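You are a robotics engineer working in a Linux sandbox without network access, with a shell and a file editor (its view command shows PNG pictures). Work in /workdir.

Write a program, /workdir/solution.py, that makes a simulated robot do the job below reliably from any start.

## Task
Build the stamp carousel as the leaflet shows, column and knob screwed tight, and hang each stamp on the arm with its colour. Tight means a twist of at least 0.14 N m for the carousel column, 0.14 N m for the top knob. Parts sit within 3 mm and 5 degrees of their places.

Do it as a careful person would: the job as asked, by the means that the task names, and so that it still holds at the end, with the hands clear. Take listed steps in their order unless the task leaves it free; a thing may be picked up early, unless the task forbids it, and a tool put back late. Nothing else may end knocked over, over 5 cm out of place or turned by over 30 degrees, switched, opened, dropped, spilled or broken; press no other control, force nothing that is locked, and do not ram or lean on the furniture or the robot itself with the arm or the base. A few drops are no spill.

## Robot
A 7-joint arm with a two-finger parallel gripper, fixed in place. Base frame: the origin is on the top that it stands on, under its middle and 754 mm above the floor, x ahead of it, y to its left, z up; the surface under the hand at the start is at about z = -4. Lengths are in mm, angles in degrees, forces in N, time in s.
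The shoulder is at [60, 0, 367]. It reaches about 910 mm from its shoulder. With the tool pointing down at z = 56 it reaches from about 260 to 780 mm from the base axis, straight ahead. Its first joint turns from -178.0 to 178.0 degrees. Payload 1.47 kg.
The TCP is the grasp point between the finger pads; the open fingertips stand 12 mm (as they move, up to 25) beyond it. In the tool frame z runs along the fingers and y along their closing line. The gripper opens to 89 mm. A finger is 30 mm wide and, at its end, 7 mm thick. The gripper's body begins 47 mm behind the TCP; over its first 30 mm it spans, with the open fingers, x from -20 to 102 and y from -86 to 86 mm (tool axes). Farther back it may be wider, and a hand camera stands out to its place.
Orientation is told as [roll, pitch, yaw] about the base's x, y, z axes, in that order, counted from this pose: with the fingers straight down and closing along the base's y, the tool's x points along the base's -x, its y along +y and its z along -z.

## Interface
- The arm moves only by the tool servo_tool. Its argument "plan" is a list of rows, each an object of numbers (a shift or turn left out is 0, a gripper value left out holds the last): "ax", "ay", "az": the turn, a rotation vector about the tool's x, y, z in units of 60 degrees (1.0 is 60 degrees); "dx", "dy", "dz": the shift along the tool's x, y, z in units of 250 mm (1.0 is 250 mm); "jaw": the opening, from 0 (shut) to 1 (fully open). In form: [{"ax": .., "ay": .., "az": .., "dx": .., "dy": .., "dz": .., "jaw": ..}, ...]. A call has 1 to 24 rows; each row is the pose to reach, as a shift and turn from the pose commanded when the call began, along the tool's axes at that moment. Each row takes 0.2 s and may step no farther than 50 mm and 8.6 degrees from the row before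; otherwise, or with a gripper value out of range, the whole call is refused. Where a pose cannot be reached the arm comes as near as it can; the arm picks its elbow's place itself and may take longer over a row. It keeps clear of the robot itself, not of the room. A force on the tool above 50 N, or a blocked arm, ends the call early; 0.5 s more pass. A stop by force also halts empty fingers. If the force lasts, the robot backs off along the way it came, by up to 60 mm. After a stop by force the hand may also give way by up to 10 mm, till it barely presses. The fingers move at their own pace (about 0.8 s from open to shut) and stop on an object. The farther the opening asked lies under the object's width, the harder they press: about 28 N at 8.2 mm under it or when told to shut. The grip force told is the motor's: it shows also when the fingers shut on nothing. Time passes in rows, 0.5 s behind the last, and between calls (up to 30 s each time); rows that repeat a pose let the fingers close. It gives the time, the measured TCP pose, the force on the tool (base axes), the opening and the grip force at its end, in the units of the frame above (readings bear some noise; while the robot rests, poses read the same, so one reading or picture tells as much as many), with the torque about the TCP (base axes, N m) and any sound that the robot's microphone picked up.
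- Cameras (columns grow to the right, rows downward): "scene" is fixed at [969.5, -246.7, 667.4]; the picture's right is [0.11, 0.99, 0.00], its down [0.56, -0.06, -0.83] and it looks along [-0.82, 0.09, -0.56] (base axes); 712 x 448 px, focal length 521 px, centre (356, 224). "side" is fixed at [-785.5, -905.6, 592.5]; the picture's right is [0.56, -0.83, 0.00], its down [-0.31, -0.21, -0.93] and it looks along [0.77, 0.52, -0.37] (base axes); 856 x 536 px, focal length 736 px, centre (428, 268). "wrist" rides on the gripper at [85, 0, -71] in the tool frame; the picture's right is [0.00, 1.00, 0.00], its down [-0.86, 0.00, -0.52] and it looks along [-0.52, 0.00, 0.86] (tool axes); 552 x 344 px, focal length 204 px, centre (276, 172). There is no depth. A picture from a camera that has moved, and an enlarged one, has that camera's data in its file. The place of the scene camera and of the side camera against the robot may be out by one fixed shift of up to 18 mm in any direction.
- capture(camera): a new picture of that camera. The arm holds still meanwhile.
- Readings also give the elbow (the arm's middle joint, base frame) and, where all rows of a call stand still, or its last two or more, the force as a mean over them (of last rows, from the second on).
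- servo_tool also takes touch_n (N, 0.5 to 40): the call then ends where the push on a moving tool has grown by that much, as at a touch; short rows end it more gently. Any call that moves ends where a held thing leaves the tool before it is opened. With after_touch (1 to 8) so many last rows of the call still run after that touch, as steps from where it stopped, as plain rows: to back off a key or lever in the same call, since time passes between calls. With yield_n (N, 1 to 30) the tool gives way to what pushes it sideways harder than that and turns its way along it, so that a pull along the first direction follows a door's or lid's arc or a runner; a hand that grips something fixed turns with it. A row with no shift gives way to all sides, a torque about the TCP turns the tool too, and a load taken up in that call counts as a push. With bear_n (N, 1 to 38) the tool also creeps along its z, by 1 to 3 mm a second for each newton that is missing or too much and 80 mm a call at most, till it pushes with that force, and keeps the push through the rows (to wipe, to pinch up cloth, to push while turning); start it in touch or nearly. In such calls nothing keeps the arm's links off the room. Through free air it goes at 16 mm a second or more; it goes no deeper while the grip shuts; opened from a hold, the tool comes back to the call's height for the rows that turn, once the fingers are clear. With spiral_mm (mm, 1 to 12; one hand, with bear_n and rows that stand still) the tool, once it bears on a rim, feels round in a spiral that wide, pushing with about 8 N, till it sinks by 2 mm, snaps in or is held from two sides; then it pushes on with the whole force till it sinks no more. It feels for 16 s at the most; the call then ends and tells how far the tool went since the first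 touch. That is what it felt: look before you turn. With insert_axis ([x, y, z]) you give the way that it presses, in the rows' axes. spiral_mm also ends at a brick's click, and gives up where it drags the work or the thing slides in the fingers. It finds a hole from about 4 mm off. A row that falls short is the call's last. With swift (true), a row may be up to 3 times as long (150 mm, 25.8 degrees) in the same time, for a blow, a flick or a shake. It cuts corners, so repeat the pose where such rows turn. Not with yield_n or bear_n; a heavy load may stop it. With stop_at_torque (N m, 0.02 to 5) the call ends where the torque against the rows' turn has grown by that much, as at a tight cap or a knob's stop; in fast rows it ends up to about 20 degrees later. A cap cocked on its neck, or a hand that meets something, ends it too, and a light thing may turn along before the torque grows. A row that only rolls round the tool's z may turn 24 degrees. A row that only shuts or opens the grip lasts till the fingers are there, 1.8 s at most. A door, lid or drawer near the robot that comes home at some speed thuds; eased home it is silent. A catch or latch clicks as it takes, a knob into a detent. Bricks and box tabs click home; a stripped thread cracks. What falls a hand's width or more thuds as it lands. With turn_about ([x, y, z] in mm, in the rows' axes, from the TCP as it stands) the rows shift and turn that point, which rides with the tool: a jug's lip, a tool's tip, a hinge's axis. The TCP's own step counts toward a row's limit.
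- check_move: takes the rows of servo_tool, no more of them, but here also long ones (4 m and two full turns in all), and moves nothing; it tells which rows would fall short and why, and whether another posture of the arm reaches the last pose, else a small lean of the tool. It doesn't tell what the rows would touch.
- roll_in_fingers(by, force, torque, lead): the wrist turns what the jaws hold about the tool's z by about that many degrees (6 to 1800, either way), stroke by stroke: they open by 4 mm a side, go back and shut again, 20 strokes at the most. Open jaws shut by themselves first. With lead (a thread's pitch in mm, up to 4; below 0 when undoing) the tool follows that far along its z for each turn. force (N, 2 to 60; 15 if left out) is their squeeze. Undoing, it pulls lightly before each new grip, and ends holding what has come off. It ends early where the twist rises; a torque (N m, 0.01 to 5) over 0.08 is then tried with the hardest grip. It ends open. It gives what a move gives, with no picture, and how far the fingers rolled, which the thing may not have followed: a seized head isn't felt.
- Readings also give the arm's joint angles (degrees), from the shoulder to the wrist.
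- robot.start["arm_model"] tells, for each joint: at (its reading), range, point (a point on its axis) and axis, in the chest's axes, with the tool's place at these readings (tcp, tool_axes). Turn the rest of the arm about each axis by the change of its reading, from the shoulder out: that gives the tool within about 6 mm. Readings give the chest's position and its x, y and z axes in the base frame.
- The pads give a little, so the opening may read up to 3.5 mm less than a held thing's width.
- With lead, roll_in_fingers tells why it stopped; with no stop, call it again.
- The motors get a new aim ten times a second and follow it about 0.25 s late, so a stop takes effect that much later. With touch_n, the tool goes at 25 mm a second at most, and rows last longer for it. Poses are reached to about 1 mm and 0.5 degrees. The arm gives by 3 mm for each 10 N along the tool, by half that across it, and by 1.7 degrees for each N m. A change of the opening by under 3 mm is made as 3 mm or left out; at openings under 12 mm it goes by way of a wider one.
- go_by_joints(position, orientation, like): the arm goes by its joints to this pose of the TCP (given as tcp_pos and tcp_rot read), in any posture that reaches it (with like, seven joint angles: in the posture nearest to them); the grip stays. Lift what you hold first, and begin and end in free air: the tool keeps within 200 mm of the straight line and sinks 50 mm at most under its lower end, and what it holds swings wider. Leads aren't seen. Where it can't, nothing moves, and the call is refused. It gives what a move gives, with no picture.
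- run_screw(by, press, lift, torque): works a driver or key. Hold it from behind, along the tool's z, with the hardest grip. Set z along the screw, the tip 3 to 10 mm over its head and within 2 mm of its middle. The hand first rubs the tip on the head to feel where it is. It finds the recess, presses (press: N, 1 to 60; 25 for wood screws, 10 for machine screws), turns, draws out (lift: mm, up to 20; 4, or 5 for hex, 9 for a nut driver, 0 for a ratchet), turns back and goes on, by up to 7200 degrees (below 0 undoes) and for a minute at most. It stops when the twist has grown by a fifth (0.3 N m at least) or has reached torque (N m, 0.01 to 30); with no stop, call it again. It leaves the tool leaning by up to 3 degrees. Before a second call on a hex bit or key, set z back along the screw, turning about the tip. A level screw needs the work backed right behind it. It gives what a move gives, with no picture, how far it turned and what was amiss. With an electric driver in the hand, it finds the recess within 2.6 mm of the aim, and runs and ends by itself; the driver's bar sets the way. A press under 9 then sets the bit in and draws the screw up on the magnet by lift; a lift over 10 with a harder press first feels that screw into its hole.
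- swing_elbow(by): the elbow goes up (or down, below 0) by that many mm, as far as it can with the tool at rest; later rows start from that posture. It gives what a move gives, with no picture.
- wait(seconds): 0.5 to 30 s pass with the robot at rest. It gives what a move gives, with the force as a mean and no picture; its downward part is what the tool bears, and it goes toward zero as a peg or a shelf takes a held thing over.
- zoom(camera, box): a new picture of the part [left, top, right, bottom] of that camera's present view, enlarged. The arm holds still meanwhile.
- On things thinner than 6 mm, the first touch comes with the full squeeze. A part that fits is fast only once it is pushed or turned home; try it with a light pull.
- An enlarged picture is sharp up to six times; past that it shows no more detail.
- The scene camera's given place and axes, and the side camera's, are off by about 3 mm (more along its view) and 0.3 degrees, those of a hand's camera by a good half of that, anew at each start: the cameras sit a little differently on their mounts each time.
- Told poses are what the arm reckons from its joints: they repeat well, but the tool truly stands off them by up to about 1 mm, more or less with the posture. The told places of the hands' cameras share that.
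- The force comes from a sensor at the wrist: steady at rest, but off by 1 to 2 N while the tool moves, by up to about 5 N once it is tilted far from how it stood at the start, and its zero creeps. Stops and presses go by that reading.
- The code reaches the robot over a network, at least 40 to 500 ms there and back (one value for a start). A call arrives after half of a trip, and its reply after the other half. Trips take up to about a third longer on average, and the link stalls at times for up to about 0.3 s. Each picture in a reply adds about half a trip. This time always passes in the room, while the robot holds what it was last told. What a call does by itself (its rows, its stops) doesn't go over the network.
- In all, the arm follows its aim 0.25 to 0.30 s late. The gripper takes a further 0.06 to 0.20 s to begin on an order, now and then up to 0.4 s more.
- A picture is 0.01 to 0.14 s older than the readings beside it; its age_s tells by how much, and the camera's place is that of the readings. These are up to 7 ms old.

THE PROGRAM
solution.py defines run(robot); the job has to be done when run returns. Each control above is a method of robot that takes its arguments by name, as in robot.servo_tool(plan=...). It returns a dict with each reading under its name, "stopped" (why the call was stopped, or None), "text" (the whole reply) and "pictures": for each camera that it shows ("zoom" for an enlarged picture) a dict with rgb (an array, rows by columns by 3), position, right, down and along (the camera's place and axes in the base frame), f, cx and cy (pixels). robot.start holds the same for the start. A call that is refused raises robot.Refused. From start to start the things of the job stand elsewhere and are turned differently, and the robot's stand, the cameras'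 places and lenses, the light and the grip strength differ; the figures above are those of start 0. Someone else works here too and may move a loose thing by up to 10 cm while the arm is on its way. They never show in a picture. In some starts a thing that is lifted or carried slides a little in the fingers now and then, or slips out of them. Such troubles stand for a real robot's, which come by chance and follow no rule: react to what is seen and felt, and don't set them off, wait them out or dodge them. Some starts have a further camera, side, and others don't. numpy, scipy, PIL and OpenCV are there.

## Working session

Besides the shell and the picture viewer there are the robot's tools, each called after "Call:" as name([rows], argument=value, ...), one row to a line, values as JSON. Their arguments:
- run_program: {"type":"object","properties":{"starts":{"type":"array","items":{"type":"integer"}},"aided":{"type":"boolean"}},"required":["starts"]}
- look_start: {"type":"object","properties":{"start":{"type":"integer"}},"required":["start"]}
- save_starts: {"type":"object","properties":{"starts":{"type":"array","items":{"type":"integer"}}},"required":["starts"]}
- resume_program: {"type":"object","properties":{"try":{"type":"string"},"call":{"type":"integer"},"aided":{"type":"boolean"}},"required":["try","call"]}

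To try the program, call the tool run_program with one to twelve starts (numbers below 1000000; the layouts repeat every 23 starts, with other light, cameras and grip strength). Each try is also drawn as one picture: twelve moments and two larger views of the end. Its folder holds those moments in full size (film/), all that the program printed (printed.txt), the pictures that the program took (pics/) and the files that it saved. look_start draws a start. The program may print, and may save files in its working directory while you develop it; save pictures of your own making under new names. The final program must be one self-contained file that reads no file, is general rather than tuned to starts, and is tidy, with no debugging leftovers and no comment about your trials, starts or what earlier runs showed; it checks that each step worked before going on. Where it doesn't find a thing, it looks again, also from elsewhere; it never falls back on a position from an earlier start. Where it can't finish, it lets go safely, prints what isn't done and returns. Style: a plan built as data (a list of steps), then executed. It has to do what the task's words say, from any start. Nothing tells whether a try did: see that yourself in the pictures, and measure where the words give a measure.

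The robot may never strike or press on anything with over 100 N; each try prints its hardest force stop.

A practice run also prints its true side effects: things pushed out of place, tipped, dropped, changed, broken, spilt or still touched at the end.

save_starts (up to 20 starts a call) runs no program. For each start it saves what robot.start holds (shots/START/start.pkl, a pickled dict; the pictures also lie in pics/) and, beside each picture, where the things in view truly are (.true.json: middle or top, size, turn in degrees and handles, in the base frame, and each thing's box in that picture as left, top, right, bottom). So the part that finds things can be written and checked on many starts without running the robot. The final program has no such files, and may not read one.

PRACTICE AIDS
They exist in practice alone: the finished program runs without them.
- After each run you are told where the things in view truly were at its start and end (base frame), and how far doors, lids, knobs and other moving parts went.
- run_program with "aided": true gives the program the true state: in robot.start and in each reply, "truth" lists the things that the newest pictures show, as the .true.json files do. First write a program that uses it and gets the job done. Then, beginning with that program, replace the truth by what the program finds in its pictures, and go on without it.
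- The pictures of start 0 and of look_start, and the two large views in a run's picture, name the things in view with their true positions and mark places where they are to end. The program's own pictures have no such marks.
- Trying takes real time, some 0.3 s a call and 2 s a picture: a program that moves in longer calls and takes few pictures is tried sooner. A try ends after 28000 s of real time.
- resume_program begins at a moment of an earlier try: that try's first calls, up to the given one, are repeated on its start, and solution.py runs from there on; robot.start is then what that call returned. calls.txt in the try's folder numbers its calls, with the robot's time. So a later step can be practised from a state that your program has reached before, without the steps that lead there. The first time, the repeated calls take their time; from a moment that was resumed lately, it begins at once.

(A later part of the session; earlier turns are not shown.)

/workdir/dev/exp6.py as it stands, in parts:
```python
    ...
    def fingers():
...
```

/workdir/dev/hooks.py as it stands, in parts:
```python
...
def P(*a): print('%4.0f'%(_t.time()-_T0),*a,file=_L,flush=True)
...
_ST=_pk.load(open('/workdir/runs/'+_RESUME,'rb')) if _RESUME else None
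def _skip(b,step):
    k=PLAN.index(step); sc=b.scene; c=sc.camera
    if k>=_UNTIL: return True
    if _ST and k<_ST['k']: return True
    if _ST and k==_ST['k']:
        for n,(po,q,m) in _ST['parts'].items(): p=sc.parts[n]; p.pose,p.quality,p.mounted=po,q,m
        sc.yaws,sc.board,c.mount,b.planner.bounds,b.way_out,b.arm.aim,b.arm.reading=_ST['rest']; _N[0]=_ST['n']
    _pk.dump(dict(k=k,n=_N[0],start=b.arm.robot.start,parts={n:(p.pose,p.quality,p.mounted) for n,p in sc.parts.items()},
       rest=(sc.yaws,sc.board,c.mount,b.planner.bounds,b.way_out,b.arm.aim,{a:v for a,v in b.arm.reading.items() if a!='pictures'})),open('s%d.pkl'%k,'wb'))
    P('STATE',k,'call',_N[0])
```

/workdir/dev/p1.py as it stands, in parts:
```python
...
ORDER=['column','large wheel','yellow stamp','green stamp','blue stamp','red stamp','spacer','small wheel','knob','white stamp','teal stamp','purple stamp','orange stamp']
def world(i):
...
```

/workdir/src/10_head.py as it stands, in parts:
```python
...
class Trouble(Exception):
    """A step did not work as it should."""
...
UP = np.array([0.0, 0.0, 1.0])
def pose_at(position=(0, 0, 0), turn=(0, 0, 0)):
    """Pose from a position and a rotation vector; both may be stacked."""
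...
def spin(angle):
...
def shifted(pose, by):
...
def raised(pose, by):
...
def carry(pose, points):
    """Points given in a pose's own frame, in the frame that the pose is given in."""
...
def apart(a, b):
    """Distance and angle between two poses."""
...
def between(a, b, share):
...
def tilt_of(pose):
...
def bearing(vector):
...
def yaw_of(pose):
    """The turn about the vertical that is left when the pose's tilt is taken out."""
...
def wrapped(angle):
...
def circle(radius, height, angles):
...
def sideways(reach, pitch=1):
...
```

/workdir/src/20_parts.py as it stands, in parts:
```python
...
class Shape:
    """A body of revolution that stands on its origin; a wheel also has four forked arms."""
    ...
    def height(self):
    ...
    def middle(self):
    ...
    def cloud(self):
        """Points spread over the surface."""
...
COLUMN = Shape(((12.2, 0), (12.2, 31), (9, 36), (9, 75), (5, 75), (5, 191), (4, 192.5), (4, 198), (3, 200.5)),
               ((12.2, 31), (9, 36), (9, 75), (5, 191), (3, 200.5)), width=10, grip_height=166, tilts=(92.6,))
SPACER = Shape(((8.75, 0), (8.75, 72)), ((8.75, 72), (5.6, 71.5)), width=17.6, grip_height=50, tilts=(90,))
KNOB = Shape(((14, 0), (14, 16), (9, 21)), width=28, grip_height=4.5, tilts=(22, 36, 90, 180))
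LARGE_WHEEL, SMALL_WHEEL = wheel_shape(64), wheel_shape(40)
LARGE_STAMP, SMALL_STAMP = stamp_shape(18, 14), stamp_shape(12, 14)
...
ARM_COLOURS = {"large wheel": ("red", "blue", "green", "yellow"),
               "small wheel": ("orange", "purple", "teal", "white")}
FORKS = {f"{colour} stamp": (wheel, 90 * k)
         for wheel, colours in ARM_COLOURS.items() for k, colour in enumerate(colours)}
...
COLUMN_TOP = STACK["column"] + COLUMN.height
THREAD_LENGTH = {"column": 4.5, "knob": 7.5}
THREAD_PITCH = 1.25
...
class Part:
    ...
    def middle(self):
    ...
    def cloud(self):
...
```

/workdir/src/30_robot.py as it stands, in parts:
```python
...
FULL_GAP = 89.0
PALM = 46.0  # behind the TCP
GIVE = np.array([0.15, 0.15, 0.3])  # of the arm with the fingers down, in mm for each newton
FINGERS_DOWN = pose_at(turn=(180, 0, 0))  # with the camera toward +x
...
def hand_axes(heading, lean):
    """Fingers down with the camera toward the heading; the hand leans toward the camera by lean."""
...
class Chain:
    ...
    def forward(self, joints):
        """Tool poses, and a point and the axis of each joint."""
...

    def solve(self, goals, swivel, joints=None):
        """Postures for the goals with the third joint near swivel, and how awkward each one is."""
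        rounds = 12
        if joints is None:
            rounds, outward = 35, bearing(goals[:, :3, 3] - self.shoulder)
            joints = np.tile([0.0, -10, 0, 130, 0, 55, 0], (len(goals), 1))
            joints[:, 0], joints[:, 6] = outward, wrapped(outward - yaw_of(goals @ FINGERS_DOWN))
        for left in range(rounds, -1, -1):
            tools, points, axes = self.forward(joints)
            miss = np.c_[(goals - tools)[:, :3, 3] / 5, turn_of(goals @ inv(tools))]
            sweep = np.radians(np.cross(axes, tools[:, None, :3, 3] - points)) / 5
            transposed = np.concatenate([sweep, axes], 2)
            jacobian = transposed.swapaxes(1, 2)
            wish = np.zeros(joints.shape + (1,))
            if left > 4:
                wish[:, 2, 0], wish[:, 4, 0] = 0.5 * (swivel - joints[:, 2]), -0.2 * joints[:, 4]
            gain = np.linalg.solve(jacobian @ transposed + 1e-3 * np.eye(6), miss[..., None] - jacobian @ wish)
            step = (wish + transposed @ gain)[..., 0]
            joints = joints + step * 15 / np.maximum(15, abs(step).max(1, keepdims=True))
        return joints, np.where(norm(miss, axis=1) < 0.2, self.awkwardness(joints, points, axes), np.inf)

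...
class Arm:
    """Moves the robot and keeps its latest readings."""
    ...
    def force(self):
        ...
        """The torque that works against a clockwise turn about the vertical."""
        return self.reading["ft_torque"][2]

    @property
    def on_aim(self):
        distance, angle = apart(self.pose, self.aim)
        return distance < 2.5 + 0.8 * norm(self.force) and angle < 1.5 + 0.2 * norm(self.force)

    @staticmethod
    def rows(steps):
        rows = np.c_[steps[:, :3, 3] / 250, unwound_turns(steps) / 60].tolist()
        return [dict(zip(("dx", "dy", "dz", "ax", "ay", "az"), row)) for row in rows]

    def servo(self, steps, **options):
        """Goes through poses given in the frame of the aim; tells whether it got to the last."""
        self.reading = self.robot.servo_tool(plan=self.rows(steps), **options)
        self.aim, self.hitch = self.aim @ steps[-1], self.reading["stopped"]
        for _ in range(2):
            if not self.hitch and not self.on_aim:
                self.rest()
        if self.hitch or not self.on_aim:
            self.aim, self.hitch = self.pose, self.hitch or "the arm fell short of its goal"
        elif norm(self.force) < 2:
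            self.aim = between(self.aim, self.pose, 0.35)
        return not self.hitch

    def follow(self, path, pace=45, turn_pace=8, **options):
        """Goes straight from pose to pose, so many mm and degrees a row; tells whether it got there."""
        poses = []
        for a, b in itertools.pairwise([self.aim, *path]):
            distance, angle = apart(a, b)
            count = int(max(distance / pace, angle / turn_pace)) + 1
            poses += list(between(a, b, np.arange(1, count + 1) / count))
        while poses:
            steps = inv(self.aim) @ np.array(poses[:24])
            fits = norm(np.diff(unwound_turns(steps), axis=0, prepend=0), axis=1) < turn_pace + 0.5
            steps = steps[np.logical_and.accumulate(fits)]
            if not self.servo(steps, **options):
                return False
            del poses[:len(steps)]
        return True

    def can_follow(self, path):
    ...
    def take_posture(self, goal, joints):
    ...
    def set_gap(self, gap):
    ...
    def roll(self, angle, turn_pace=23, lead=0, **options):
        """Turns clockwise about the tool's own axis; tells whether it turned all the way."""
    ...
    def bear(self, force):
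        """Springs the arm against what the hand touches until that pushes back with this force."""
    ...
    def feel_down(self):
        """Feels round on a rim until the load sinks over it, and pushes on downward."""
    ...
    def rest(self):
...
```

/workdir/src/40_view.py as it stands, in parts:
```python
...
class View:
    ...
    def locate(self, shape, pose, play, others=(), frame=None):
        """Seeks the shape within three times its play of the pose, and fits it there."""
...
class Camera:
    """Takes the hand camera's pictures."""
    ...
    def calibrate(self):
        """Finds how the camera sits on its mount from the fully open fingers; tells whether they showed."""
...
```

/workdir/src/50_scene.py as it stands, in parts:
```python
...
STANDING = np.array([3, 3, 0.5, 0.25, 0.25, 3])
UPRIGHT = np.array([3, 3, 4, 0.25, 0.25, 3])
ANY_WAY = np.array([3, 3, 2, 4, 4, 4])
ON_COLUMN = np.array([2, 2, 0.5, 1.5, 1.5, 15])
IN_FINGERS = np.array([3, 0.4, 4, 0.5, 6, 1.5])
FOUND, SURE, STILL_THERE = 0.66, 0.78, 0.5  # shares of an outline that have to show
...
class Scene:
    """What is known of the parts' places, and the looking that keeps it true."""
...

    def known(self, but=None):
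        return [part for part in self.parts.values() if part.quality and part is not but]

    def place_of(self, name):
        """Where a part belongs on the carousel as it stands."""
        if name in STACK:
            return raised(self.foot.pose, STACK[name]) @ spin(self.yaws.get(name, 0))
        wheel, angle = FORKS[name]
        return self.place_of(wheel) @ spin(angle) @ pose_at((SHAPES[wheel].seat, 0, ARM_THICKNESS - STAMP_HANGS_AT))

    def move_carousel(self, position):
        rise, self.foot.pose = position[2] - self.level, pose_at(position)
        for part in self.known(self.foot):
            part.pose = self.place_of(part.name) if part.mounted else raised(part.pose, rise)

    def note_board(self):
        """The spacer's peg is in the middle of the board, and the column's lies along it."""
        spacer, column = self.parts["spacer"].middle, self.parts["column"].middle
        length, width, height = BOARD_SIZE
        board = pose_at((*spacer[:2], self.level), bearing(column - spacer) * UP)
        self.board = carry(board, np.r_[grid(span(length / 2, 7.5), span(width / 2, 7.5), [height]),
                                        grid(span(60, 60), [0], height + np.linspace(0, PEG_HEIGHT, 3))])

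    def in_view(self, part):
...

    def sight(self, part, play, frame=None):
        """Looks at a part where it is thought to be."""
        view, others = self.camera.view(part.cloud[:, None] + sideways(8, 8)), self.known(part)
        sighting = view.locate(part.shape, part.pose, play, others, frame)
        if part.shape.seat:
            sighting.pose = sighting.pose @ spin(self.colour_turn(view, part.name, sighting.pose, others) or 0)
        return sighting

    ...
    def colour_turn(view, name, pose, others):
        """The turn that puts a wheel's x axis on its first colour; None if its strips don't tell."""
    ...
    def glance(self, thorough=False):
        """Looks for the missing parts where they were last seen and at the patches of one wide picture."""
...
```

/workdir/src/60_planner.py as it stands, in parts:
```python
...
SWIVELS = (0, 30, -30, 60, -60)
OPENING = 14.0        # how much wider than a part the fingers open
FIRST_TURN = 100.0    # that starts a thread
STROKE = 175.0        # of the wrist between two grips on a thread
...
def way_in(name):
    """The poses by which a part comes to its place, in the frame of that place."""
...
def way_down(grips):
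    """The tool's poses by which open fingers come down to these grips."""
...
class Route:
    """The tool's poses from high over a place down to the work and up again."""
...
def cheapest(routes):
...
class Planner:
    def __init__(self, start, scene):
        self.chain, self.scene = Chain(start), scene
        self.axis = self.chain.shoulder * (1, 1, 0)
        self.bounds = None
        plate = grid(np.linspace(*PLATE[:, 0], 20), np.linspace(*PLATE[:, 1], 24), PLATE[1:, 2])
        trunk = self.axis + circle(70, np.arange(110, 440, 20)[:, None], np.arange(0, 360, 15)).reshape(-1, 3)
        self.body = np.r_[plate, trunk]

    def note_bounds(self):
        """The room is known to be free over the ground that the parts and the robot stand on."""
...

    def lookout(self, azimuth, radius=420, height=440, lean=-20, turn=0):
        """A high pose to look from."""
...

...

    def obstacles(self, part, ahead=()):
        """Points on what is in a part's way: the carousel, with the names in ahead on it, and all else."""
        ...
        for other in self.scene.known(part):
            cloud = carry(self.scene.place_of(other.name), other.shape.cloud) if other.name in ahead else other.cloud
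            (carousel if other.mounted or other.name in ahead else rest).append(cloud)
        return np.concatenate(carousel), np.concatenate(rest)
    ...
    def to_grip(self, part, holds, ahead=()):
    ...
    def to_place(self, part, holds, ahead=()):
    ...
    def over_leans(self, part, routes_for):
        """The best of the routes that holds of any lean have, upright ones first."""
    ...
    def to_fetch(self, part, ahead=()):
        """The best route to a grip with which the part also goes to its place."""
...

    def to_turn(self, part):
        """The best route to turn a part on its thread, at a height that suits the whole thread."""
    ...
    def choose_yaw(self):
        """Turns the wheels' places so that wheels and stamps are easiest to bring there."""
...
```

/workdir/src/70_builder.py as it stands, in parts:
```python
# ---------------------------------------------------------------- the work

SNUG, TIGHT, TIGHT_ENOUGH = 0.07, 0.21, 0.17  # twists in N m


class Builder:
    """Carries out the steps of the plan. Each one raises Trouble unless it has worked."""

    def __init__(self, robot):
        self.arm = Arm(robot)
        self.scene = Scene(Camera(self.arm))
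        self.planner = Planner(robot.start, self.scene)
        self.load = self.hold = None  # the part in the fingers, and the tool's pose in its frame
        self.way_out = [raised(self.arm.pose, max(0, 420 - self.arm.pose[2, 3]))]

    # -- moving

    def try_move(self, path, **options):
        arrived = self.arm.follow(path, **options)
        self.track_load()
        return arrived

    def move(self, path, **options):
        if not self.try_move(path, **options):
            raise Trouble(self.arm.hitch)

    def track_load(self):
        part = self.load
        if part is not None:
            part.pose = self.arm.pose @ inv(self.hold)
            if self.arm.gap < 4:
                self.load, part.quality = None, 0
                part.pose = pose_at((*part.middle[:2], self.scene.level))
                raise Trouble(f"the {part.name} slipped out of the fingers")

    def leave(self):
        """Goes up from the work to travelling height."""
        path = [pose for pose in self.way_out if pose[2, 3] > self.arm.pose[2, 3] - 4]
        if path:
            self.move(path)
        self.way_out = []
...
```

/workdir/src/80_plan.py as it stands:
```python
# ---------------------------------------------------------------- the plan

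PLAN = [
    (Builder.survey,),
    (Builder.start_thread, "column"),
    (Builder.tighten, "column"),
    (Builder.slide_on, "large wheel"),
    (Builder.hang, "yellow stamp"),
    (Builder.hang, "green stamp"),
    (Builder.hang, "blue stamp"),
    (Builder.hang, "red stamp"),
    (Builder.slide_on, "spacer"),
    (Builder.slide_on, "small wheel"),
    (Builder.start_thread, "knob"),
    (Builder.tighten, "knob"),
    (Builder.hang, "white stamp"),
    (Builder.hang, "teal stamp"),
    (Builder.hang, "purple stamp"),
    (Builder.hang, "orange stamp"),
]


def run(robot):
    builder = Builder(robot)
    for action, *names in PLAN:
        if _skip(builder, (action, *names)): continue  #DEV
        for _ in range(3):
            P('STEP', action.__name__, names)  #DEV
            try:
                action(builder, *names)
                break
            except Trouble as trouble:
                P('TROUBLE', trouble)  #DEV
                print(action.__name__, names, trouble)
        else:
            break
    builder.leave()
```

```bash
cd /workdir && python - <<'E'
def sub(p,*pairs):
    s=open(p).read()
    for a,b in zip(pairs[::2],pairs[1::2]):
        assert s.count(a)==1,(p,a,s.count(a))
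        s=s.replace(a,b)
    open(p,'w').write(s)
open('dev/ed.py','w').write('''def sub(p,*pairs):
    import glob
    p=glob.glob('/workdir/src/%s*'%p)[0] if p[0].isdigit() else p
    s=open(p).read()
    for a,b in zip(pairs[::2],pairs[1::2]):
        if isinstance(a,tuple):
            i=s.index(a[0]); j=s.index(a[1],i+1) if a[1] else len(s); s=s[:i]+b+s[j:]
        else:
            assert s.count(a)==1,(p,a,s.count(a))
            s=s.replace(a,b)
    open(p,'w').write(s)
''')
import sys; sys.path.insert(0,'dev')
from ed import sub
sub('20',"KNOB = Shape(((14, 0), (14, 16), (9, 21)), width=28,","KNOB = Shape(((13.7, 0), (13.7, 16.4), (8.5, 21)), ((13.7, 16.4),), width=28,")
sub('30',('    def servo','    def follow'),'''    def servo(self, steps, **options):
        """Goes through poses given in the frame of the aim; tells whether it got to the last."""
        self.reading = self.robot.servo_tool(plan=self.rows(steps), **options)
        self.aim, self.hitch = self.aim @ steps[-1], self.reading["stopped"]
        if not self.hitch and "out of reach" in self.reading["text"]:
            self.hitch = "the arm fell short of its goal"
        if self.hitch:
            self.aim = self.pose
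            return False
        if not self.on_aim:
            self.rest()
        if norm(self.force) < 2:
            self.aim = between(self.aim, self.pose, 0.35 if self.on_aim else 0.7)
        return True

''')
sub('30','''        """Postures for the goals with the third joint near swivel, and how awkward each one is."""
        rounds = 12
        if joints is None:''','''        """Postures for the goals, and how awkward each one is.

        They are those nearest to joints, or else those with the third joint at swivel.
        """
        rounds = 12
        if joints is None:''',
"def solve(self, goals, swivel, joints=None)","def solve(self, goals, joints=None, swivel=None)",
"            if left > 4:","            if swivel is not None and left > 4:")
sub('60',"        self.bounds = None\n","        self.bounds = None\n        self.shunned = []  # postures from which the present step has failed\n",
('    def lookout(','    def obstacles'),'''    def lookout(self, azimuth, radius, lean):
        """A high pose to look from."""
        pose = shifted(hand_axes(azimuth, lean), self.axis + circle(radius, LOOKOUT_HEIGHT, azimuth))
        return self.postures(pose[None, None])[0]

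    def lookouts_over(self, point):
        way = (point - self.axis)[:2]
        return [self.lookout(np.clip(bearing(way) + aside, -135, 105), np.clip(norm(way), 380, 540), -20)
                for aside in (0, 22, -22)]

    def lookouts(self, parts):
        """Where to look for the parts from, and whether to look thoroughly there."""
        for part in parts:
            if part.pose is not None and not part.quality:
                yield from zip(self.lookouts_over(part.middle), (False, True, True))
        for azimuth in range(-105, 71, 35):
            yield self.lookout(azimuth, 430, -30), False
        for azimuth in range(88, -130, -35):
            yield self.lookout(azimuth, 530, -30), True
        for azimuth in range(-130, 106, 39):
            yield self.lookout(azimuth, 380, -12), True

    def postures(self, paths):
        """For each path the arm's least awkward way to follow it."""
        goals = np.repeat(paths, len(SWIVELS), 0)
        first, worst = self.chain.solve(goals[:, 0], swivel=np.tile(SWIVELS, len(paths)))
        joints = first.copy()
        for k in range(1, goals.shape[1]):
            left = np.isfinite(worst)
            if left.any():
                joints[left], cost = self.chain.solve(goals[left, k], joints[left])
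                worst[left] = np.maximum(worst[left], cost)
        for joints in self.shunned:
            worst += 4 * (abs(first - joints).max(1) < 25)
        picks = worst.reshape(len(paths), -1).argmin(1) + np.arange(len(paths)) * len(SWIVELS)
        return [Route(worst[k], None, goals[k], first[k]) for k in picks]

''',
'''            (carousel if other.mounted or other.name in ahead else rest).append(cloud)''','''            (carousel if other.mounted or other.name in ("foot", *ahead) else rest).append(cloud)''',
'''    def to_turn(''','''    def to_shift(self, part):
        """The best route to a grip by which a part is moved a little."""
        return self.over_leans(part, lambda holds: self.to_grip(part, holds))

    def to_turn(''')
sub('50',('    def known','    def place_of'),'''    def known(self, but=None):
        return [part for part in self.parts.values()
                if part.quality and part is not but and (self.foot.quality or not part.mounted)]

''',
('    def move_carousel','    def note_board'),'''    def move_carousel(self, position):
        """Takes over the foot's place; its height counts only while it stands bare."""
        rise = 0 if self.parts["column"].mounted else position[2] - self.level
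        self.foot.pose = pose_at((*position[:2], self.level + rise))
        for part in self.parts.values():
            if part.quality and part is not self.foot:
                part.pose = self.place_of(part.name) if part.mounted else raised(part.pose, rise)

''',
('    def sight','    @staticmethod'),'''    def sight(self, part, play=None, frame=None):
        """Looks at a part where it is thought to be."""
        if play is None:
            play = UPRIGHT if tilt_of(part.pose) < 5 else ANY_WAY
        view, others = self.camera.view(part.cloud[:, None] + sideways(8, 8)), self.known(part)
        sighting = view.locate(part.shape, part.pose, play, others, frame)
        if part.shape.seat:
            sighting.pose = sighting.pose @ spin(self.colour_turn(view, part.name, sighting.pose, others) or 0)
        return sighting

    def measure(self, part):
        """Takes over where a part is if it shows near its last place; tells whether it did."""
        sighting = self.sight(part)
        if sighting.quality < STILL_THERE:
            return False
        if part is self.foot:
            self.move_carousel(sighting.pose[:3, 3])
        else:
            part.pose = sighting.pose
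        return True

    def measure_carousel(self, by):
        """Takes over where the carousel stands from a look at one of its parts; tells whether it showed."""
        sighting = self.sight(by, ON_COLUMN if by.shape.seat else STANDING)
        if sighting.quality < STILL_THERE:
            return False
        if by.shape.seat:
            self.yaws[by.name] = yaw_of(sighting.pose)
        self.move_carousel(carry(sighting.pose, (0, 0, 0 if by.shape.seat else by.shape.height)))
        return True

    def review(self, point, but=None):
        """Checks the loose parts round a point and seeks those that are gone; tells whether all were there."""
        gone = False
        for part in self.known(but):
            if not part.mounted and norm((part.middle - point)[:2]) < 230 and self.in_view(part):
                sighting = self.sight(part)
                if sighting.quality < STILL_THERE or norm((sighting.pose - part.pose)[:2, 3]) > 8:
                    gone, part.quality = True, 0
        if gone:
            self.glance()
        return not gone

''')
sub('60',"RISES =","LOOKOUT_HEIGHT = 440.0\nRISES =")

open('src/70_builder.py','w').write('''# ---------------------------------------------------------------- the work

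SNUG, TIGHT_ENOUGH, TIGHT = 0.07, 0.17, 0.21  # twists in N m


class Builder:
    """Carries out the steps of the plan. Each one raises Trouble unless it has worked, and may be tried again."""

    def __init__(self, robot):
        self.arm = Arm(robot)
        self.scene = Scene(Camera(self.arm))
        self.planner = Planner(robot.start, self.scene)
        self.load = self.hold = None  # the part in the fingers, and the tool's pose in its frame
        self.route = Route(joints=self.arm.joints)
        self.way_out = [raised(self.arm.pose, max(0, LOOKOUT_HEIGHT - self.arm.pose[2, 3]))]

    # -- moving

    def try_move(self, path, **options):
        arrived = self.arm.follow(path, **options)
        self.track_load()
        return arrived

    def move(self, path, **options):
        if not self.try_move(path, **options):
            raise Trouble(self.arm.hitch)

    def track_load(self):
        part = self.load
        if part is None:
            return
        part.pose = self.arm.pose @ inv(self.hold)
        if self.arm.gap < 4:
            self.load, place = None, self.scene.place_of(part.name)
            if norm((part.pose - place)[:2, 3]) < 12:
                part.mounted, part.pose = True, place
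            else:
                self.scene.lose(part)
            raise Trouble(f"the {part.name} slipped out of the fingers")

    def leave(self):
        """Goes up from the work to travelling height."""
        while path := [pose for pose in self.way_out if pose[2, 3] > self.arm.pose[2, 3] - 4]:
            if self.try_move(path):
                break
            if self.arm.reading["stopped"]:
                raise Trouble(self.arm.hitch)
            self.way_out = path[1:]
        self.way_out = []
        if self.load is None and self.arm.gap < FULL_GAP - 3:
            self.arm.set_gap(FULL_GAP)

    def travel(self, route):
        """Goes to the first pose of a route, in its posture."""
        if np.isinf(route.cost):
            raise Trouble("there is no free way within the arm's reach")
        self.leave()
        self.route, goal, start = route, route.poses[0], self.arm.joints
        floor = min(goal[2, 3], self.arm.pose[2, 3])
        stages = np.linspace(start, route.joints, 2 + int(abs(route.joints - start)[:6].max() / 60))[1:]
        for joints, pose in zip(stages[:-1], self.planner.chain.forward(stages)[0]):
            self.arm.take_posture(raised(pose, max(0, floor - pose[2, 3])), joints)
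            self.track_load()
        arrived = self.arm.take_posture(goal, route.joints)
        self.track_load()
        if not arrived:
            self.move([goal])

    def reach(self, parts, plan_route):
        """Gets over the place of a route that is still free when the hand is there."""
        for _ in range(4):
            self.find(parts)
            self.travel(plan_route())
            if self.scene.review(self.route.poses[3][:3, 3], self.load):
                return
        raise Trouble("things keep changing places")

    def descend(self, part):
        """Goes down the route to the last pose before the work on a part."""
        if not self.arm.can_follow(self.route.poses[1:]):
            raise Trouble("the arm would fall short on its route")
        if self.load is None:
            self.arm.set_gap(part.shape.width + OPENING)
        self.hold, self.way_out = self.route.hold, list(self.route.poses[2::-1])
        self.move(self.route.poses[1:3])

    # -- looking

    def find(self, parts):
        """Looks for those of the parts that are missing, from one lookout after another."""
        lookouts = self.planner.lookouts(parts)
        while missing := [part.name for part in parts if not part.quality]:
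            route, thorough = next(lookouts, (None, None))
            if route is None:
                raise Trouble("not found: " + ", ".join(missing))
            if np.isfinite(route.cost):
                self.travel(route)
                self.scene.glance(thorough)

    def check_hold(self):
        """Sees how the load sits in the fingers."""
        part = self.load
        frame = part.pose @ pose_at(part.shape.grip_height * UP, yaw_of(self.hold @ FINGERS_DOWN) * UP)
        sighting = self.scene.sight(part, IN_FINGERS, frame)
        if sighting.quality < 0.4:
            raise Trouble(f"the {part.name} does not show in the fingers")
        self.hold = inv(sighting.pose) @ sighting.tool

    def check_mounted(self, parts, gauges):
        """Sees where the carousel stands, by the gauges, and that the parts are on it."""
        scene, lookouts = self.scene, self.planner.lookouts_over(self.scene.foot.middle)
        while True:
            gauges = [gauge for gauge in gauges if not scene.measure_carousel(scene.parts[gauge])]
            parts = [part for part in parts if gauges or not scene.measure(part)]
            if not parts and not gauges:
                return
            if not lookouts:
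                break
            self.travel(lookouts.pop())
        scene.lose(scene.foot if gauges else parts[0])
        raise Trouble(f"the {gauges[0] if gauges else parts[0].name} does not show in its place")

    # -- handling

    def shut_on(self, part):
        self.arm.set_gap(0)
        gap = self.arm.gap
        if abs(gap - part.shape.width) > 3.5:
            self.arm.set_gap(part.shape.width + OPENING)
            raise Trouble(f"the fingers shut to {gap} mm, which is not the width of the {part.name}")

    def grip(self, part):
        """Goes down the route and takes a part, with a look at it before each move."""
        self.descend(part)
        if self.scene.measure(part):
            near, grip = way_down(part.pose @ self.hold)
            self.way_out[0] = near
            self.move([near, grip], pace=5, touch_n=6)
            if self.scene.measure(part) and apart(part.pose @ self.hold, grip)[0] < 5:
                self.shut_on(part)
                self.load = part
                return
        raise Trouble(f"the {part.name} is not where it was")

    def bring(self, part):
        """Fetches a part to the carousel; gives the tool's poses that take it the rest of the way."""
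        foot = self.scene.foot
        if self.load is not part:
            self.reach([foot, part], lambda: self.planner.to_fetch(part))
            self.grip(part)
            self.move(self.way_out[:1], pace=10)
        holds = spin([0] if part.shape.seat else np.arange(0, 360, 15)) @ self.hold
        self.reach([foot], lambda: cheapest(self.planner.to_place(part, holds)))
        self.descend(part)
        self.check_hold()
        if part.shape is COLUMN and not self.scene.measure(foot):
            raise Trouble("the foot is not where it was")
        way = self.scene.place_of(part.name) @ way_in(part.name) @ self.hold
        self.move(way[:1], pace=10)
        self.way_out[0] = way[0]
        return way

    def let_go(self):
        """Leaves the load on the carousel and rises to where it can be seen."""
        part, self.load = self.load, None
        self.arm.set_gap(part.shape.width + OPENING)
        part.mounted, part.pose = True, self.scene.place_of(part.name)
        self.way_out = list(self.route.poses[-2:])
        self.move([raised(self.arm.aim, 65)], pace=20)

    def shift_stamp(self, part, place):
        """Takes a hanging stamp by its head and moves it to a place close by; its wheel follows."""
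        self.travel(self.planner.to_shift(part))
        self.grip(part)
        self.try_move([shifted(self.arm.aim, (place - part.pose)[:3, 3] * (1, 1, 0))], pace=1, touch_n=4)
        self.let_go()

    # -- turning

    def swing_back(self, part, start):
        self.arm.set_gap(part.shape.width + OPENING)
        self.arm.roll(30 - (yaw_of(inv(start) @ self.arm.aim) + 30) % 360)
        self.move([start], pace=5)

    def run_down(self, part, start):
        """Turns a part along its thread until it is snug; gives the start of a stroke, centred by feel."""
        for _ in range(int(THREAD_LENGTH[part.name] / THREAD_PITCH * 360 / STROKE) + 4):
            idle = self.arm.force
            self.shut_on(part)
            free = self.arm.roll(STROKE, 8, THREAD_PITCH, stop_at_torque=SNUG)
            start = shifted(start, (self.arm.force - idle) * GIVE * (0.7, 0.7, 0))
            self.swing_back(part, start)
            if not free:
                return start
        raise Trouble(f"the {part.name} turns without getting snug")

    def wrench(self, part, start):
        """Twists a snug part while bearing down on it, so that the foot stays put; gives the twist reached."""
        self.arm.rest()
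        idle_force, idle_twist, twists = self.arm.force, self.arm.twist, [0]
        if part.shape is COLUMN:
            if self.try_move([raised(start, -14)], pace=0.7, touch_n=3):
                raise Trouble("the palm does not meet the column")
            P('LEVEL', self.scene.level, self.arm.pose[2, 3] + PALM - COLUMN_TOP)  #DEV
            self.arm.bear(idle_force + 10 * UP)
        self.shut_on(part)
        for press in np.linspace(17, 30, 10):
            if (self.arm.force - idle_force)[2] < press - 4:
                self.arm.bear(idle_force + press * UP)
            self.arm.roll(3 + 50 * (TIGHT - twists[-1]), 3)
            twists.append(self.arm.twist - idle_twist)
            if twists[-1] >= TIGHT or TIGHT_ENOUGH < twists[-1] <= twists[-2]:
                break
        P('TWIST', np.round(twists, 2))  #DEV
        self.try_move([shifted(self.arm.aim, (self.arm.pose - self.arm.aim)[:3, 3])])
        self.swing_back(part, start)
        return max(twists)

    # -- the steps

    def survey(self, _):
        self.leave()
        if not self.scene.camera.calibrate():
            self.travel(self.planner.lookout(bearing(self.arm.pose[:3, 3]) - 20, 430, 0))
            raise Trouble("the fingers do not show in the hand camera")
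        self.find(list(self.scene.parts.values()))
        self.scene.note_board()
        self.planner.note_bounds()
        self.planner.choose_yaw()

    def start_thread(self, name):
        part = self.scene.parts[name]
        if not part.mounted:
            on_stud = self.bring(part)[1]
            self.arm.rest()
            hanging = self.arm.force[2]
            if self.try_move([raised(on_stud, -5)], pace=1, touch_n=3):
                raise Trouble(f"the {name} met nothing")
            axis = self.scene.place_of(name)
            pressed = raised(on_stud, (self.arm.pose - on_stud)[2, 3] - 1.8)
            self.try_move(axis @ spin(np.linspace(0, -FIRST_TURN, 16)) @ inv(axis) @ pressed)
            seated = raised(self.arm.aim, (self.arm.pose - self.arm.aim)[2, 3])
            self.try_move([raised(seated, 3.5)])
            self.arm.rest()
            pull = hanging - self.arm.force[2]
            self.try_move([seated])
            P('PULL', pull, 'height', (part.pose - self.scene.place_of(name))[2, 3])  #DEV
            if pull < 2:
                raise Trouble(f"the thread of the {name} has not caught")
            self.let_go()
        self.check_mounted([part], [])

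    def tighten(self, name):
        part = self.scene.parts[name]
        self.reach([self.scene.foot], lambda: self.planner.to_turn(part))
        self.descend(part)
        if not self.scene.measure(part):
            raise Trouble(f"the {name} does not show in its place")
        start = self.route.poses[3].copy()
        start[:2, 3] = carry(part.pose, part.shape.height * UP)[:2]
        self.move(way_down(start), pace=5, touch_n=8)
        twist = self.wrench(part, self.run_down(part, start))
        self.move([raised(self.arm.aim, 95 if part.shape is COLUMN else 65)], pace=20)
        self.check_mounted([], [name if part.shape is COLUMN else "small wheel"])
        if twist < TIGHT_ENOUGH:
            raise Trouble(f"the {name} takes a twist of only {twist:.2f} N m")

    def slide_on(self, name):
        part = self.scene.parts[name]
        if not part.mounted:
            over, seat = self.bring(part)
            self.try_move([raised(over, -24)], pace=1.2, touch_n=4)
            for _ in range(4):
                if self.arm.hitch:
                    self.arm.feel_down()
                self.try_move([raised(self.arm.aim, (seat - self.arm.aim)[2, 3])], pace=4, touch_n=6)
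                if self.arm.pose[2, 3] < seat[2, 3] + 3:
                    break
            else:
                raise Trouble(f"the {name} sticks on the column")
            self.let_go()
        self.check_mounted([part], [])
        self.check_mounted([], [name if part.shape.seat else "column"])

    def hang(self, name):
        part, wheel = self.scene.parts[name], FORKS[name][0]
        if not part.mounted:
            _, inside, seat = self.bring(part)
            self.move([inside], pace=3, touch_n=4)
            self.way_out.insert(0, inside)
            self.try_move([seat], pace=2, touch_n=3)
            self.let_go()
        self.check_mounted([part], [wheel])
        place = self.scene.place_of(name)
        P('HUNG', name, (inv(place) @ part.pose)[:3, 3], np.round(list(self.scene.yaws.values()), 1))  #DEV
        if norm((part.pose - place)[:2, 3]) > 2.5:
            self.shift_stamp(part, place)
            raise Trouble(f"the {name} was off its seat")

    def inspect(self, _):
        """Sees that all stamps still hang and that the wheels' arms lie over each other, and mends that."""
        scene, stamps = self.scene, [self.scene.parts[name] for name in FORKS]
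        for stamp in stamps:
            if not stamp.mounted:
                self.hang(stamp.name)
        self.find([scene.foot])
        self.travel(self.planner.lookouts_over(scene.foot.middle)[0])
        self.check_mounted(stamps, list(ARM_COLOURS))
        lag = wrapped(scene.yaws["large wheel"] - scene.yaws["small wheel"])
        P('LAG', lag)  #DEV
        if abs(lag) > 2.5:
            stamp = min((stamp for stamp in stamps if stamp.shape is SMALL_STAMP),
                        key=lambda stamp: self.planner.to_shift(stamp).cost)
            turn = scene.foot.pose @ spin(np.clip(lag, -15, 15)) @ inv(scene.foot.pose)
            self.shift_stamp(stamp, turn @ scene.place_of(stamp.name))
            raise Trouble("the wheels were out of line")

    def withdraw(self):
        self.leave()


''')
sub('50','''    def note_board''','''    def lose(self, part):
        """Marks a part as missing, to be sought first on the desk under its last place."""
        part.pose, part.quality, part.mounted = pose_at((*part.middle[:2], self.level)), 0, False

    def note_board''')
open('src/80_plan.py','w').write('''# ---------------------------------------------------------------- the plan

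TRIES = 6


@dataclass(frozen=True)
class Step:
    verb: str
    action: object
    name: str


def build_plan():
    """The leaflet's steps in its order, with a look round before and after."""
    plan = [Step("find", Builder.survey, "parts")]
    for name in ORDER:
        if name in THREAD_LENGTH:
            plan += [Step("screw on", Builder.start_thread, name), Step("tighten", Builder.tighten, name)]
        elif name in FORKS:
            plan += [Step("hang", Builder.hang, name)]
        else:
            plan += [Step("slide on", Builder.slide_on, name)]
    return plan + [Step("inspect", Builder.inspect, "carousel")]


def attempt(builder, step):
    """Tries a step until it has worked; gives the last trouble if it never has."""
    builder.planner.shunned = []
    for _ in range(TRIES):
        P('STEP', step.verb, step.name)  #DEV
        try:
            step.action(builder, step.name)
            return None
        except (Trouble, builder.arm.robot.Refused) as error:
            trouble = error
            P('TROUBLE', trouble); print(step.verb, step.name, '-', str(trouble)[:70])  #DEV
            builder.planner.shunned.append(builder.route.joints)
    return trouble


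def run(robot):
    builder, plan = Builder(robot), build_plan()
    for done, step in enumerate(plan):
        if _skip(builder, done): continue  #DEV
        trouble = attempt(builder, step)
        if trouble:
            print(f"Stopped: {trouble}.")
            print("Not done:", "; ".join(f"{step.verb} the {step.name}" for step in plan[done:]))
            break
    builder.withdraw()
''')
sub('dev/hooks.py',"def _skip(b,step):\n    k=PLAN.index(step); ","def _skip(b,k):\n    ")
E
./mk; cat dev/p1.py
```

```text
from v import *
from util import truth
ORDER=['column','large wheel','yellow stamp','green stamp','blue stamp','red stamp','spacer','small wheel','knob','white stamp','teal stamp','purple stamp','orange stamp']
def world(i):
    st=pickle.load(open(f'/workdir/shots/{i}/start.pkl','rb')); sc=Scene(None)
    for t in truth(i):
        if 'size' not in t or not shape_of(t): continue
        c=[p for p in sc.parts.values() if p.shape is shape_of(t) and not p.quality]
        if c: c[0].pose=pose_of(t); c[0].quality=1
    sc.foot.pose=pose_at(sc.foot.pose[:3,3]); sc.foot.mounted=True
    if sc.parts['spacer'].quality and sc.parts['column'].quality: sc.note_board()
    pl=Planner(st,sc); pl.note_bounds(); return sc,pl
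def lean_of(h): return round(float(np.degrees(np.arcsin(-h[2,0]))))
if __name__=='__main__':
  for i in map(int,sys.argv[1:]):
    sc,pl=world(i); t0=time.time(); d=sc.foot.middle-pl.axis
    sc.yaws={w:bearing(d)+45 for w in ARM_COLOURS}; row=[]
    for n in ORDER:
        p=sc.parts[n]
        if p.quality:
            r=pl.to_fetch(p)
            row.append('%s %.0f/%d'%(n[:3],r.cost,lean_of(r.hold)) if r.cost<99 else n[:3]+' XX')
        p.quality=1; p.mounted=True; p.pose=sc.place_of(n)
    print(i,'r%.0f az%.0f'%(norm(d[:2]),bearing(d)),' '.join(row),'%.0fs'%(time.time()-t0),flush=True)
```

```bash
cd /workdir/dev && sed -i 's/; sc.foot.mounted=True//; s/sc.yaws={w:bearing(d)+45 for w in ARM_COLOURS}; row=\[\]/pl.choose_yaw(); row=["yaw %d %.0fs"%((sc.yaws["large wheel"]-bearing(d)+.1)%90,time.time()-t0)]/' p1.py && python - <<'E'
s=open('p1.py').read()
s=s.replace("p.pose=sc.place_of(n)\n","p.pose=sc.place_of(n)\n        if n in THREAD_LENGTH: row.append('T%.0f'%pl.to_turn(p).cost)\n")
open('p1.py','w').write(s)
E
export OMP_NUM_THREADS=1; (python p1.py 2 3 4 9 10 > o1.txt &  python p1.py 11 15 16 21 22 > o2.txt; wait); cat o1.txt o2.txt
```

```text
2 r231 az-25 yaw 45 38s col 1/0 T2 lar 19/35 yel 8/20 gre 5/20 blu 5/0 red 3/0 spa 6/0 sma 2/0 kno 11/10 T5 whi 4/0 tea 3/0 pur 3/0 ora 3/0 64s
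3 r257 az-49 yaw 45 9s col 2/0 T2 lar 5/30 yel 3/0 gre 6/10 blu 6/10 red 3/0 spa 4/0 sma 3/0 kno 5/0 T5 whi 3/0 tea 6/0 pur 3/0 ora 4/0 29s
4 r338 az-50 yaw 45 7s col 3/0 T1 lar 5/30 yel 5/-10 gre 3/0 blu 4/0 red 8/45 spa 5/0 sma 2/0 kno 5/0 T4 whi 3/0 tea 7/20 pur 2/0 ora 2/0 32s
9 r423 az-27 yaw 45 4s col 3/10 T1 lar 5/30 yel 2/0 gre 8/-40 blu 4/0 red 6/-20 spa 4/10 sma 2/0 kno 7/10 T4 whi 8/-30 tea 2/0 pur 2/0 ora 3/0 32s
10 r182 az-7 yaw 45 63s col 2/10 Tinf lar 10/30 yel 20/-35 gre 6/30 blu 4/10 red 4/10 spa 5/10 sma 3/10 kno 5/0 T6 whi 6/10 tea 7/20 pur 3/0 ora 6/20 99s
11 r248 az-55 yaw 45 11s col 2/0 T2 lar 7/30 yel 4/0 gre 5/10 blu 5/10 red 3/0 spa 6/0 sma 3/0 kno XX T5 whi 3/0 tea 4/0 pur 5/0 ora 3/0 36s
15 r281 az0 yaw 45 10s col 1/0 T1 lar 17/30 yel 4/10 gre 5/0 blu 3/0 red 5/0 spa 3/0 sma 2/0 kno 4/0 T4 whi 2/0 tea 2/0 pur 2/0 ora 3/0 22s
16 r205 az-32 yaw 65 46s col 2/0 T5 lar 5/30 yel 4/0 gre 3/0 blu 7/10 red 7/35 spa 6/10 sma 3/0 kno 6/0 Tinf whi 3/0 tea 3/0 pur 5/0 ora 5/10 77s
21 r262 az-55 yaw 45 10s col 2/10 T2 lar 6/30 yel 3/0 gre 5/10 blu 5/10 red 5/10 spa 5/0 sma 3/0 kno 8/0 T5 whi 4/0 tea 4/0 pur 3/0 ora 4/0 34s
22 r201 az-8 yaw 45 43s col 2/0 Tinf lar 5/30 yel 6/10 gre 5/0 blu 7/30 red 6/30 spa 5/10 sma 3/0 kno 6/0 T4 whi 3/0 tea 4/0 pur 5/10 ora 6/10 76s
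```

```bash
cd /workdir/dev && cat > p2.py <<'E'
from p1 import *
for i,name in ((10,'column'),(22,'column'),(16,'knob')):
    sc,pl=world(i); ch=pl.chain; z=(COLUMN_TOP-PALM+6.5) if name=='column' else 240
    p=sc.foot.pose[:3,3]+z*UP; az=bearing(p-pl.axis)
    print(i,ch.limits.tolist() if i==10 else '')
    for sw in (-90,-60,-30,30,60,90):
        top=shifted(hand_axes(az+90,0),pl.axis+circle(380,z+315,az))
        j,c=ch.solve(top[None],swivel=np.array([sw])); out=[c[0]]; J=[]
        for g in [shifted(hand_axes(az+90,0),p+110*UP)]+[shifted(hand_axes(az+90-a,0),p) for a in range(0,181,30)]:
            j,c=ch.solve(g[None],j); out.append(c[0]); J.append(j[0].round().astype(int).tolist())
        print('  ',sw,np.round(out,0),J[1],J[-1])
E
python p2.py
```

```text
10 [[-175.0, 175.0], [-116.0, 118.0], [-175.0, 175.0], [-3.0, 181.0], [-175.0, 175.0], [-95.0, 178.0], [-175.0, 175.0]]
   -90 [ 2.  1.  8. inf inf inf inf inf inf] [33, -77, -61, 179, -61, 77, -50] [11, -57, -32, 183, -33, 55, 110]
   -60 [ 2.  1. inf inf inf inf inf inf inf] [27, -69, -54, 180, -54, 68, -55] [3, -55, -19, 184, -20, 51, 102]
   -30 [ 1.  1. inf inf inf inf inf inf inf] [10, -57, -30, 183, -32, 54, -71] [-12, -54, 10, 184, 10, 50, 84]
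   30 [ 1. inf inf inf inf inf inf inf inf] [-25, -57, 31, 183, 32, 54, -109] [-47, -76, 61, 179, 61, 77, 50]
   60 [ 2. inf inf inf inf inf inf inf inf] [-42, -69, 54, 180, 54, 68, -125] [-56, -93, 70, 178, 70, 94, 43]
   90 [ 2. inf inf inf inf inf inf inf inf] [-48, -77, 61, 179, 61, 77, -130] [-59, -101, 72, 177, 73, 102, 41]
22 
   -90 [2. 2. 3. 3. 4. 4. 5. 6. 7.] [38, -71, -63, 176, -61, 73, -48] [15, -50, -35, 179, -35, 50, 112]
   -60 [ 2.  1.  4.  4.  5.  6.  6. inf inf] [31, -62, -55, 177, -54, 64, -54] [5, -46, -21, 180, -21, 46, 104]
   -30 [ 1.  1.  7. inf inf inf inf inf inf] [12, -49, -31, 179, -31, 49, -70] [-14, -45, 9, 180, 9, 45, 84]
   30 [ 1. inf inf inf inf inf inf inf inf] [-29, -49, 31, 179, 31, 49, -110] [-53, -69, 61, 176, 60, 71, 49]
   60 [ 2. inf inf inf inf inf inf inf inf] [-48, -62, 55, 177, 54, 64, -126] [-62, -87, 70, 174, 70, 89, 42]
   90 [ 2. inf inf inf inf inf inf inf inf] [-54, -71, 63, 176, 61, 73, -132] [-65, -95, 72, 174, 73, 97, 39]
16 
   -90 [2. 1. 2. 2. 1. 1. 1. 1. 1.] [18, -77, -50, 170, -49, 84, -48] [-16, -56, -18, 173, -17, 62, 103]
   -60 [2. 1. 2. 1. 1. 1. 1. 1. 3.] [12, -71, -46, 171, -44, 78, -53] [-23, -55, -10, 174, -9, 61, 97]
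   -30 [ 1.  1.  1.  1.  2.  4. inf inf inf] [-7, -59, -27, 173, -26, 65, -69] [-44, -55, 14, 174, 13, 62, 80]
   30 [ 1. inf inf inf inf  5.  3.  2.  2.] [-56, -59, 27, 173, 26, 65, -111] [-89, -85, 54, 169, 54, 92, 42]
   60 [2. 3. 5. 3. 2. 2. 2. 3. 5.] [-76, -71, 46, 171, 44, 78, -127] [-102, -103, 58, 167, 62, 110, 32]
   90 [ 2.  2.  3.  2.  2.  2.  3.  5. inf] [-82, -77, 50, 170, 49, 84, -132] [-106, -109, 58, 166, 63, 116, 29]
```

```bash
cd /workdir/dev && python - <<'E'
from ed import sub
sub('30',"        rounds = 12\n","        rounds, free = 10, np.ones((len(goals), 7, 1), bool)\n",
"transposed = np.concatenate([sweep, axes], 2)","transposed = np.concatenate([sweep, axes], 2) * free",
"""            joints = joints + step * 15 / np.maximum(15, abs(step).max(1, keepdims=True))
""","""            joints = joints + step * 15 / np.maximum(15, abs(step).max(1, keepdims=True))
            folded = joints[:, 3] > self.limits[3, 1] - 2
            joints[folded, 3], free[folded, 3] = self.limits[3, 1] - 2, False
""")
sub('30',"rounds, free = 10,","rounds, free = 12,")
E
export OMP_NUM_THREADS=1; (python p1.py 10 > o1.txt &  python p1.py 22 > o2.txt; wait); cat o1.txt o2.txt; cd ..; ./mk
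```

```text
10 r182 az-7 yaw 45 64s col 2/10 T7 lar 10/30 yel 20/-35 gre 6/30 blu 4/10 red 4/10 spa 5/10 sma 3/10 kno 5/0 T6 whi 6/10 tea 7/20 pur 3/0 ora 6/20 99s
22 r201 az-8 yaw 45 43s col 2/0 T6 lar 5/30 yel 6/10 gre 5/0 blu 7/30 red 6/30 spa 5/10 sma 3/0 kno 6/0 T4 whi 3/0 tea 4/0 pur 5/10 ora 6/10 78s
```

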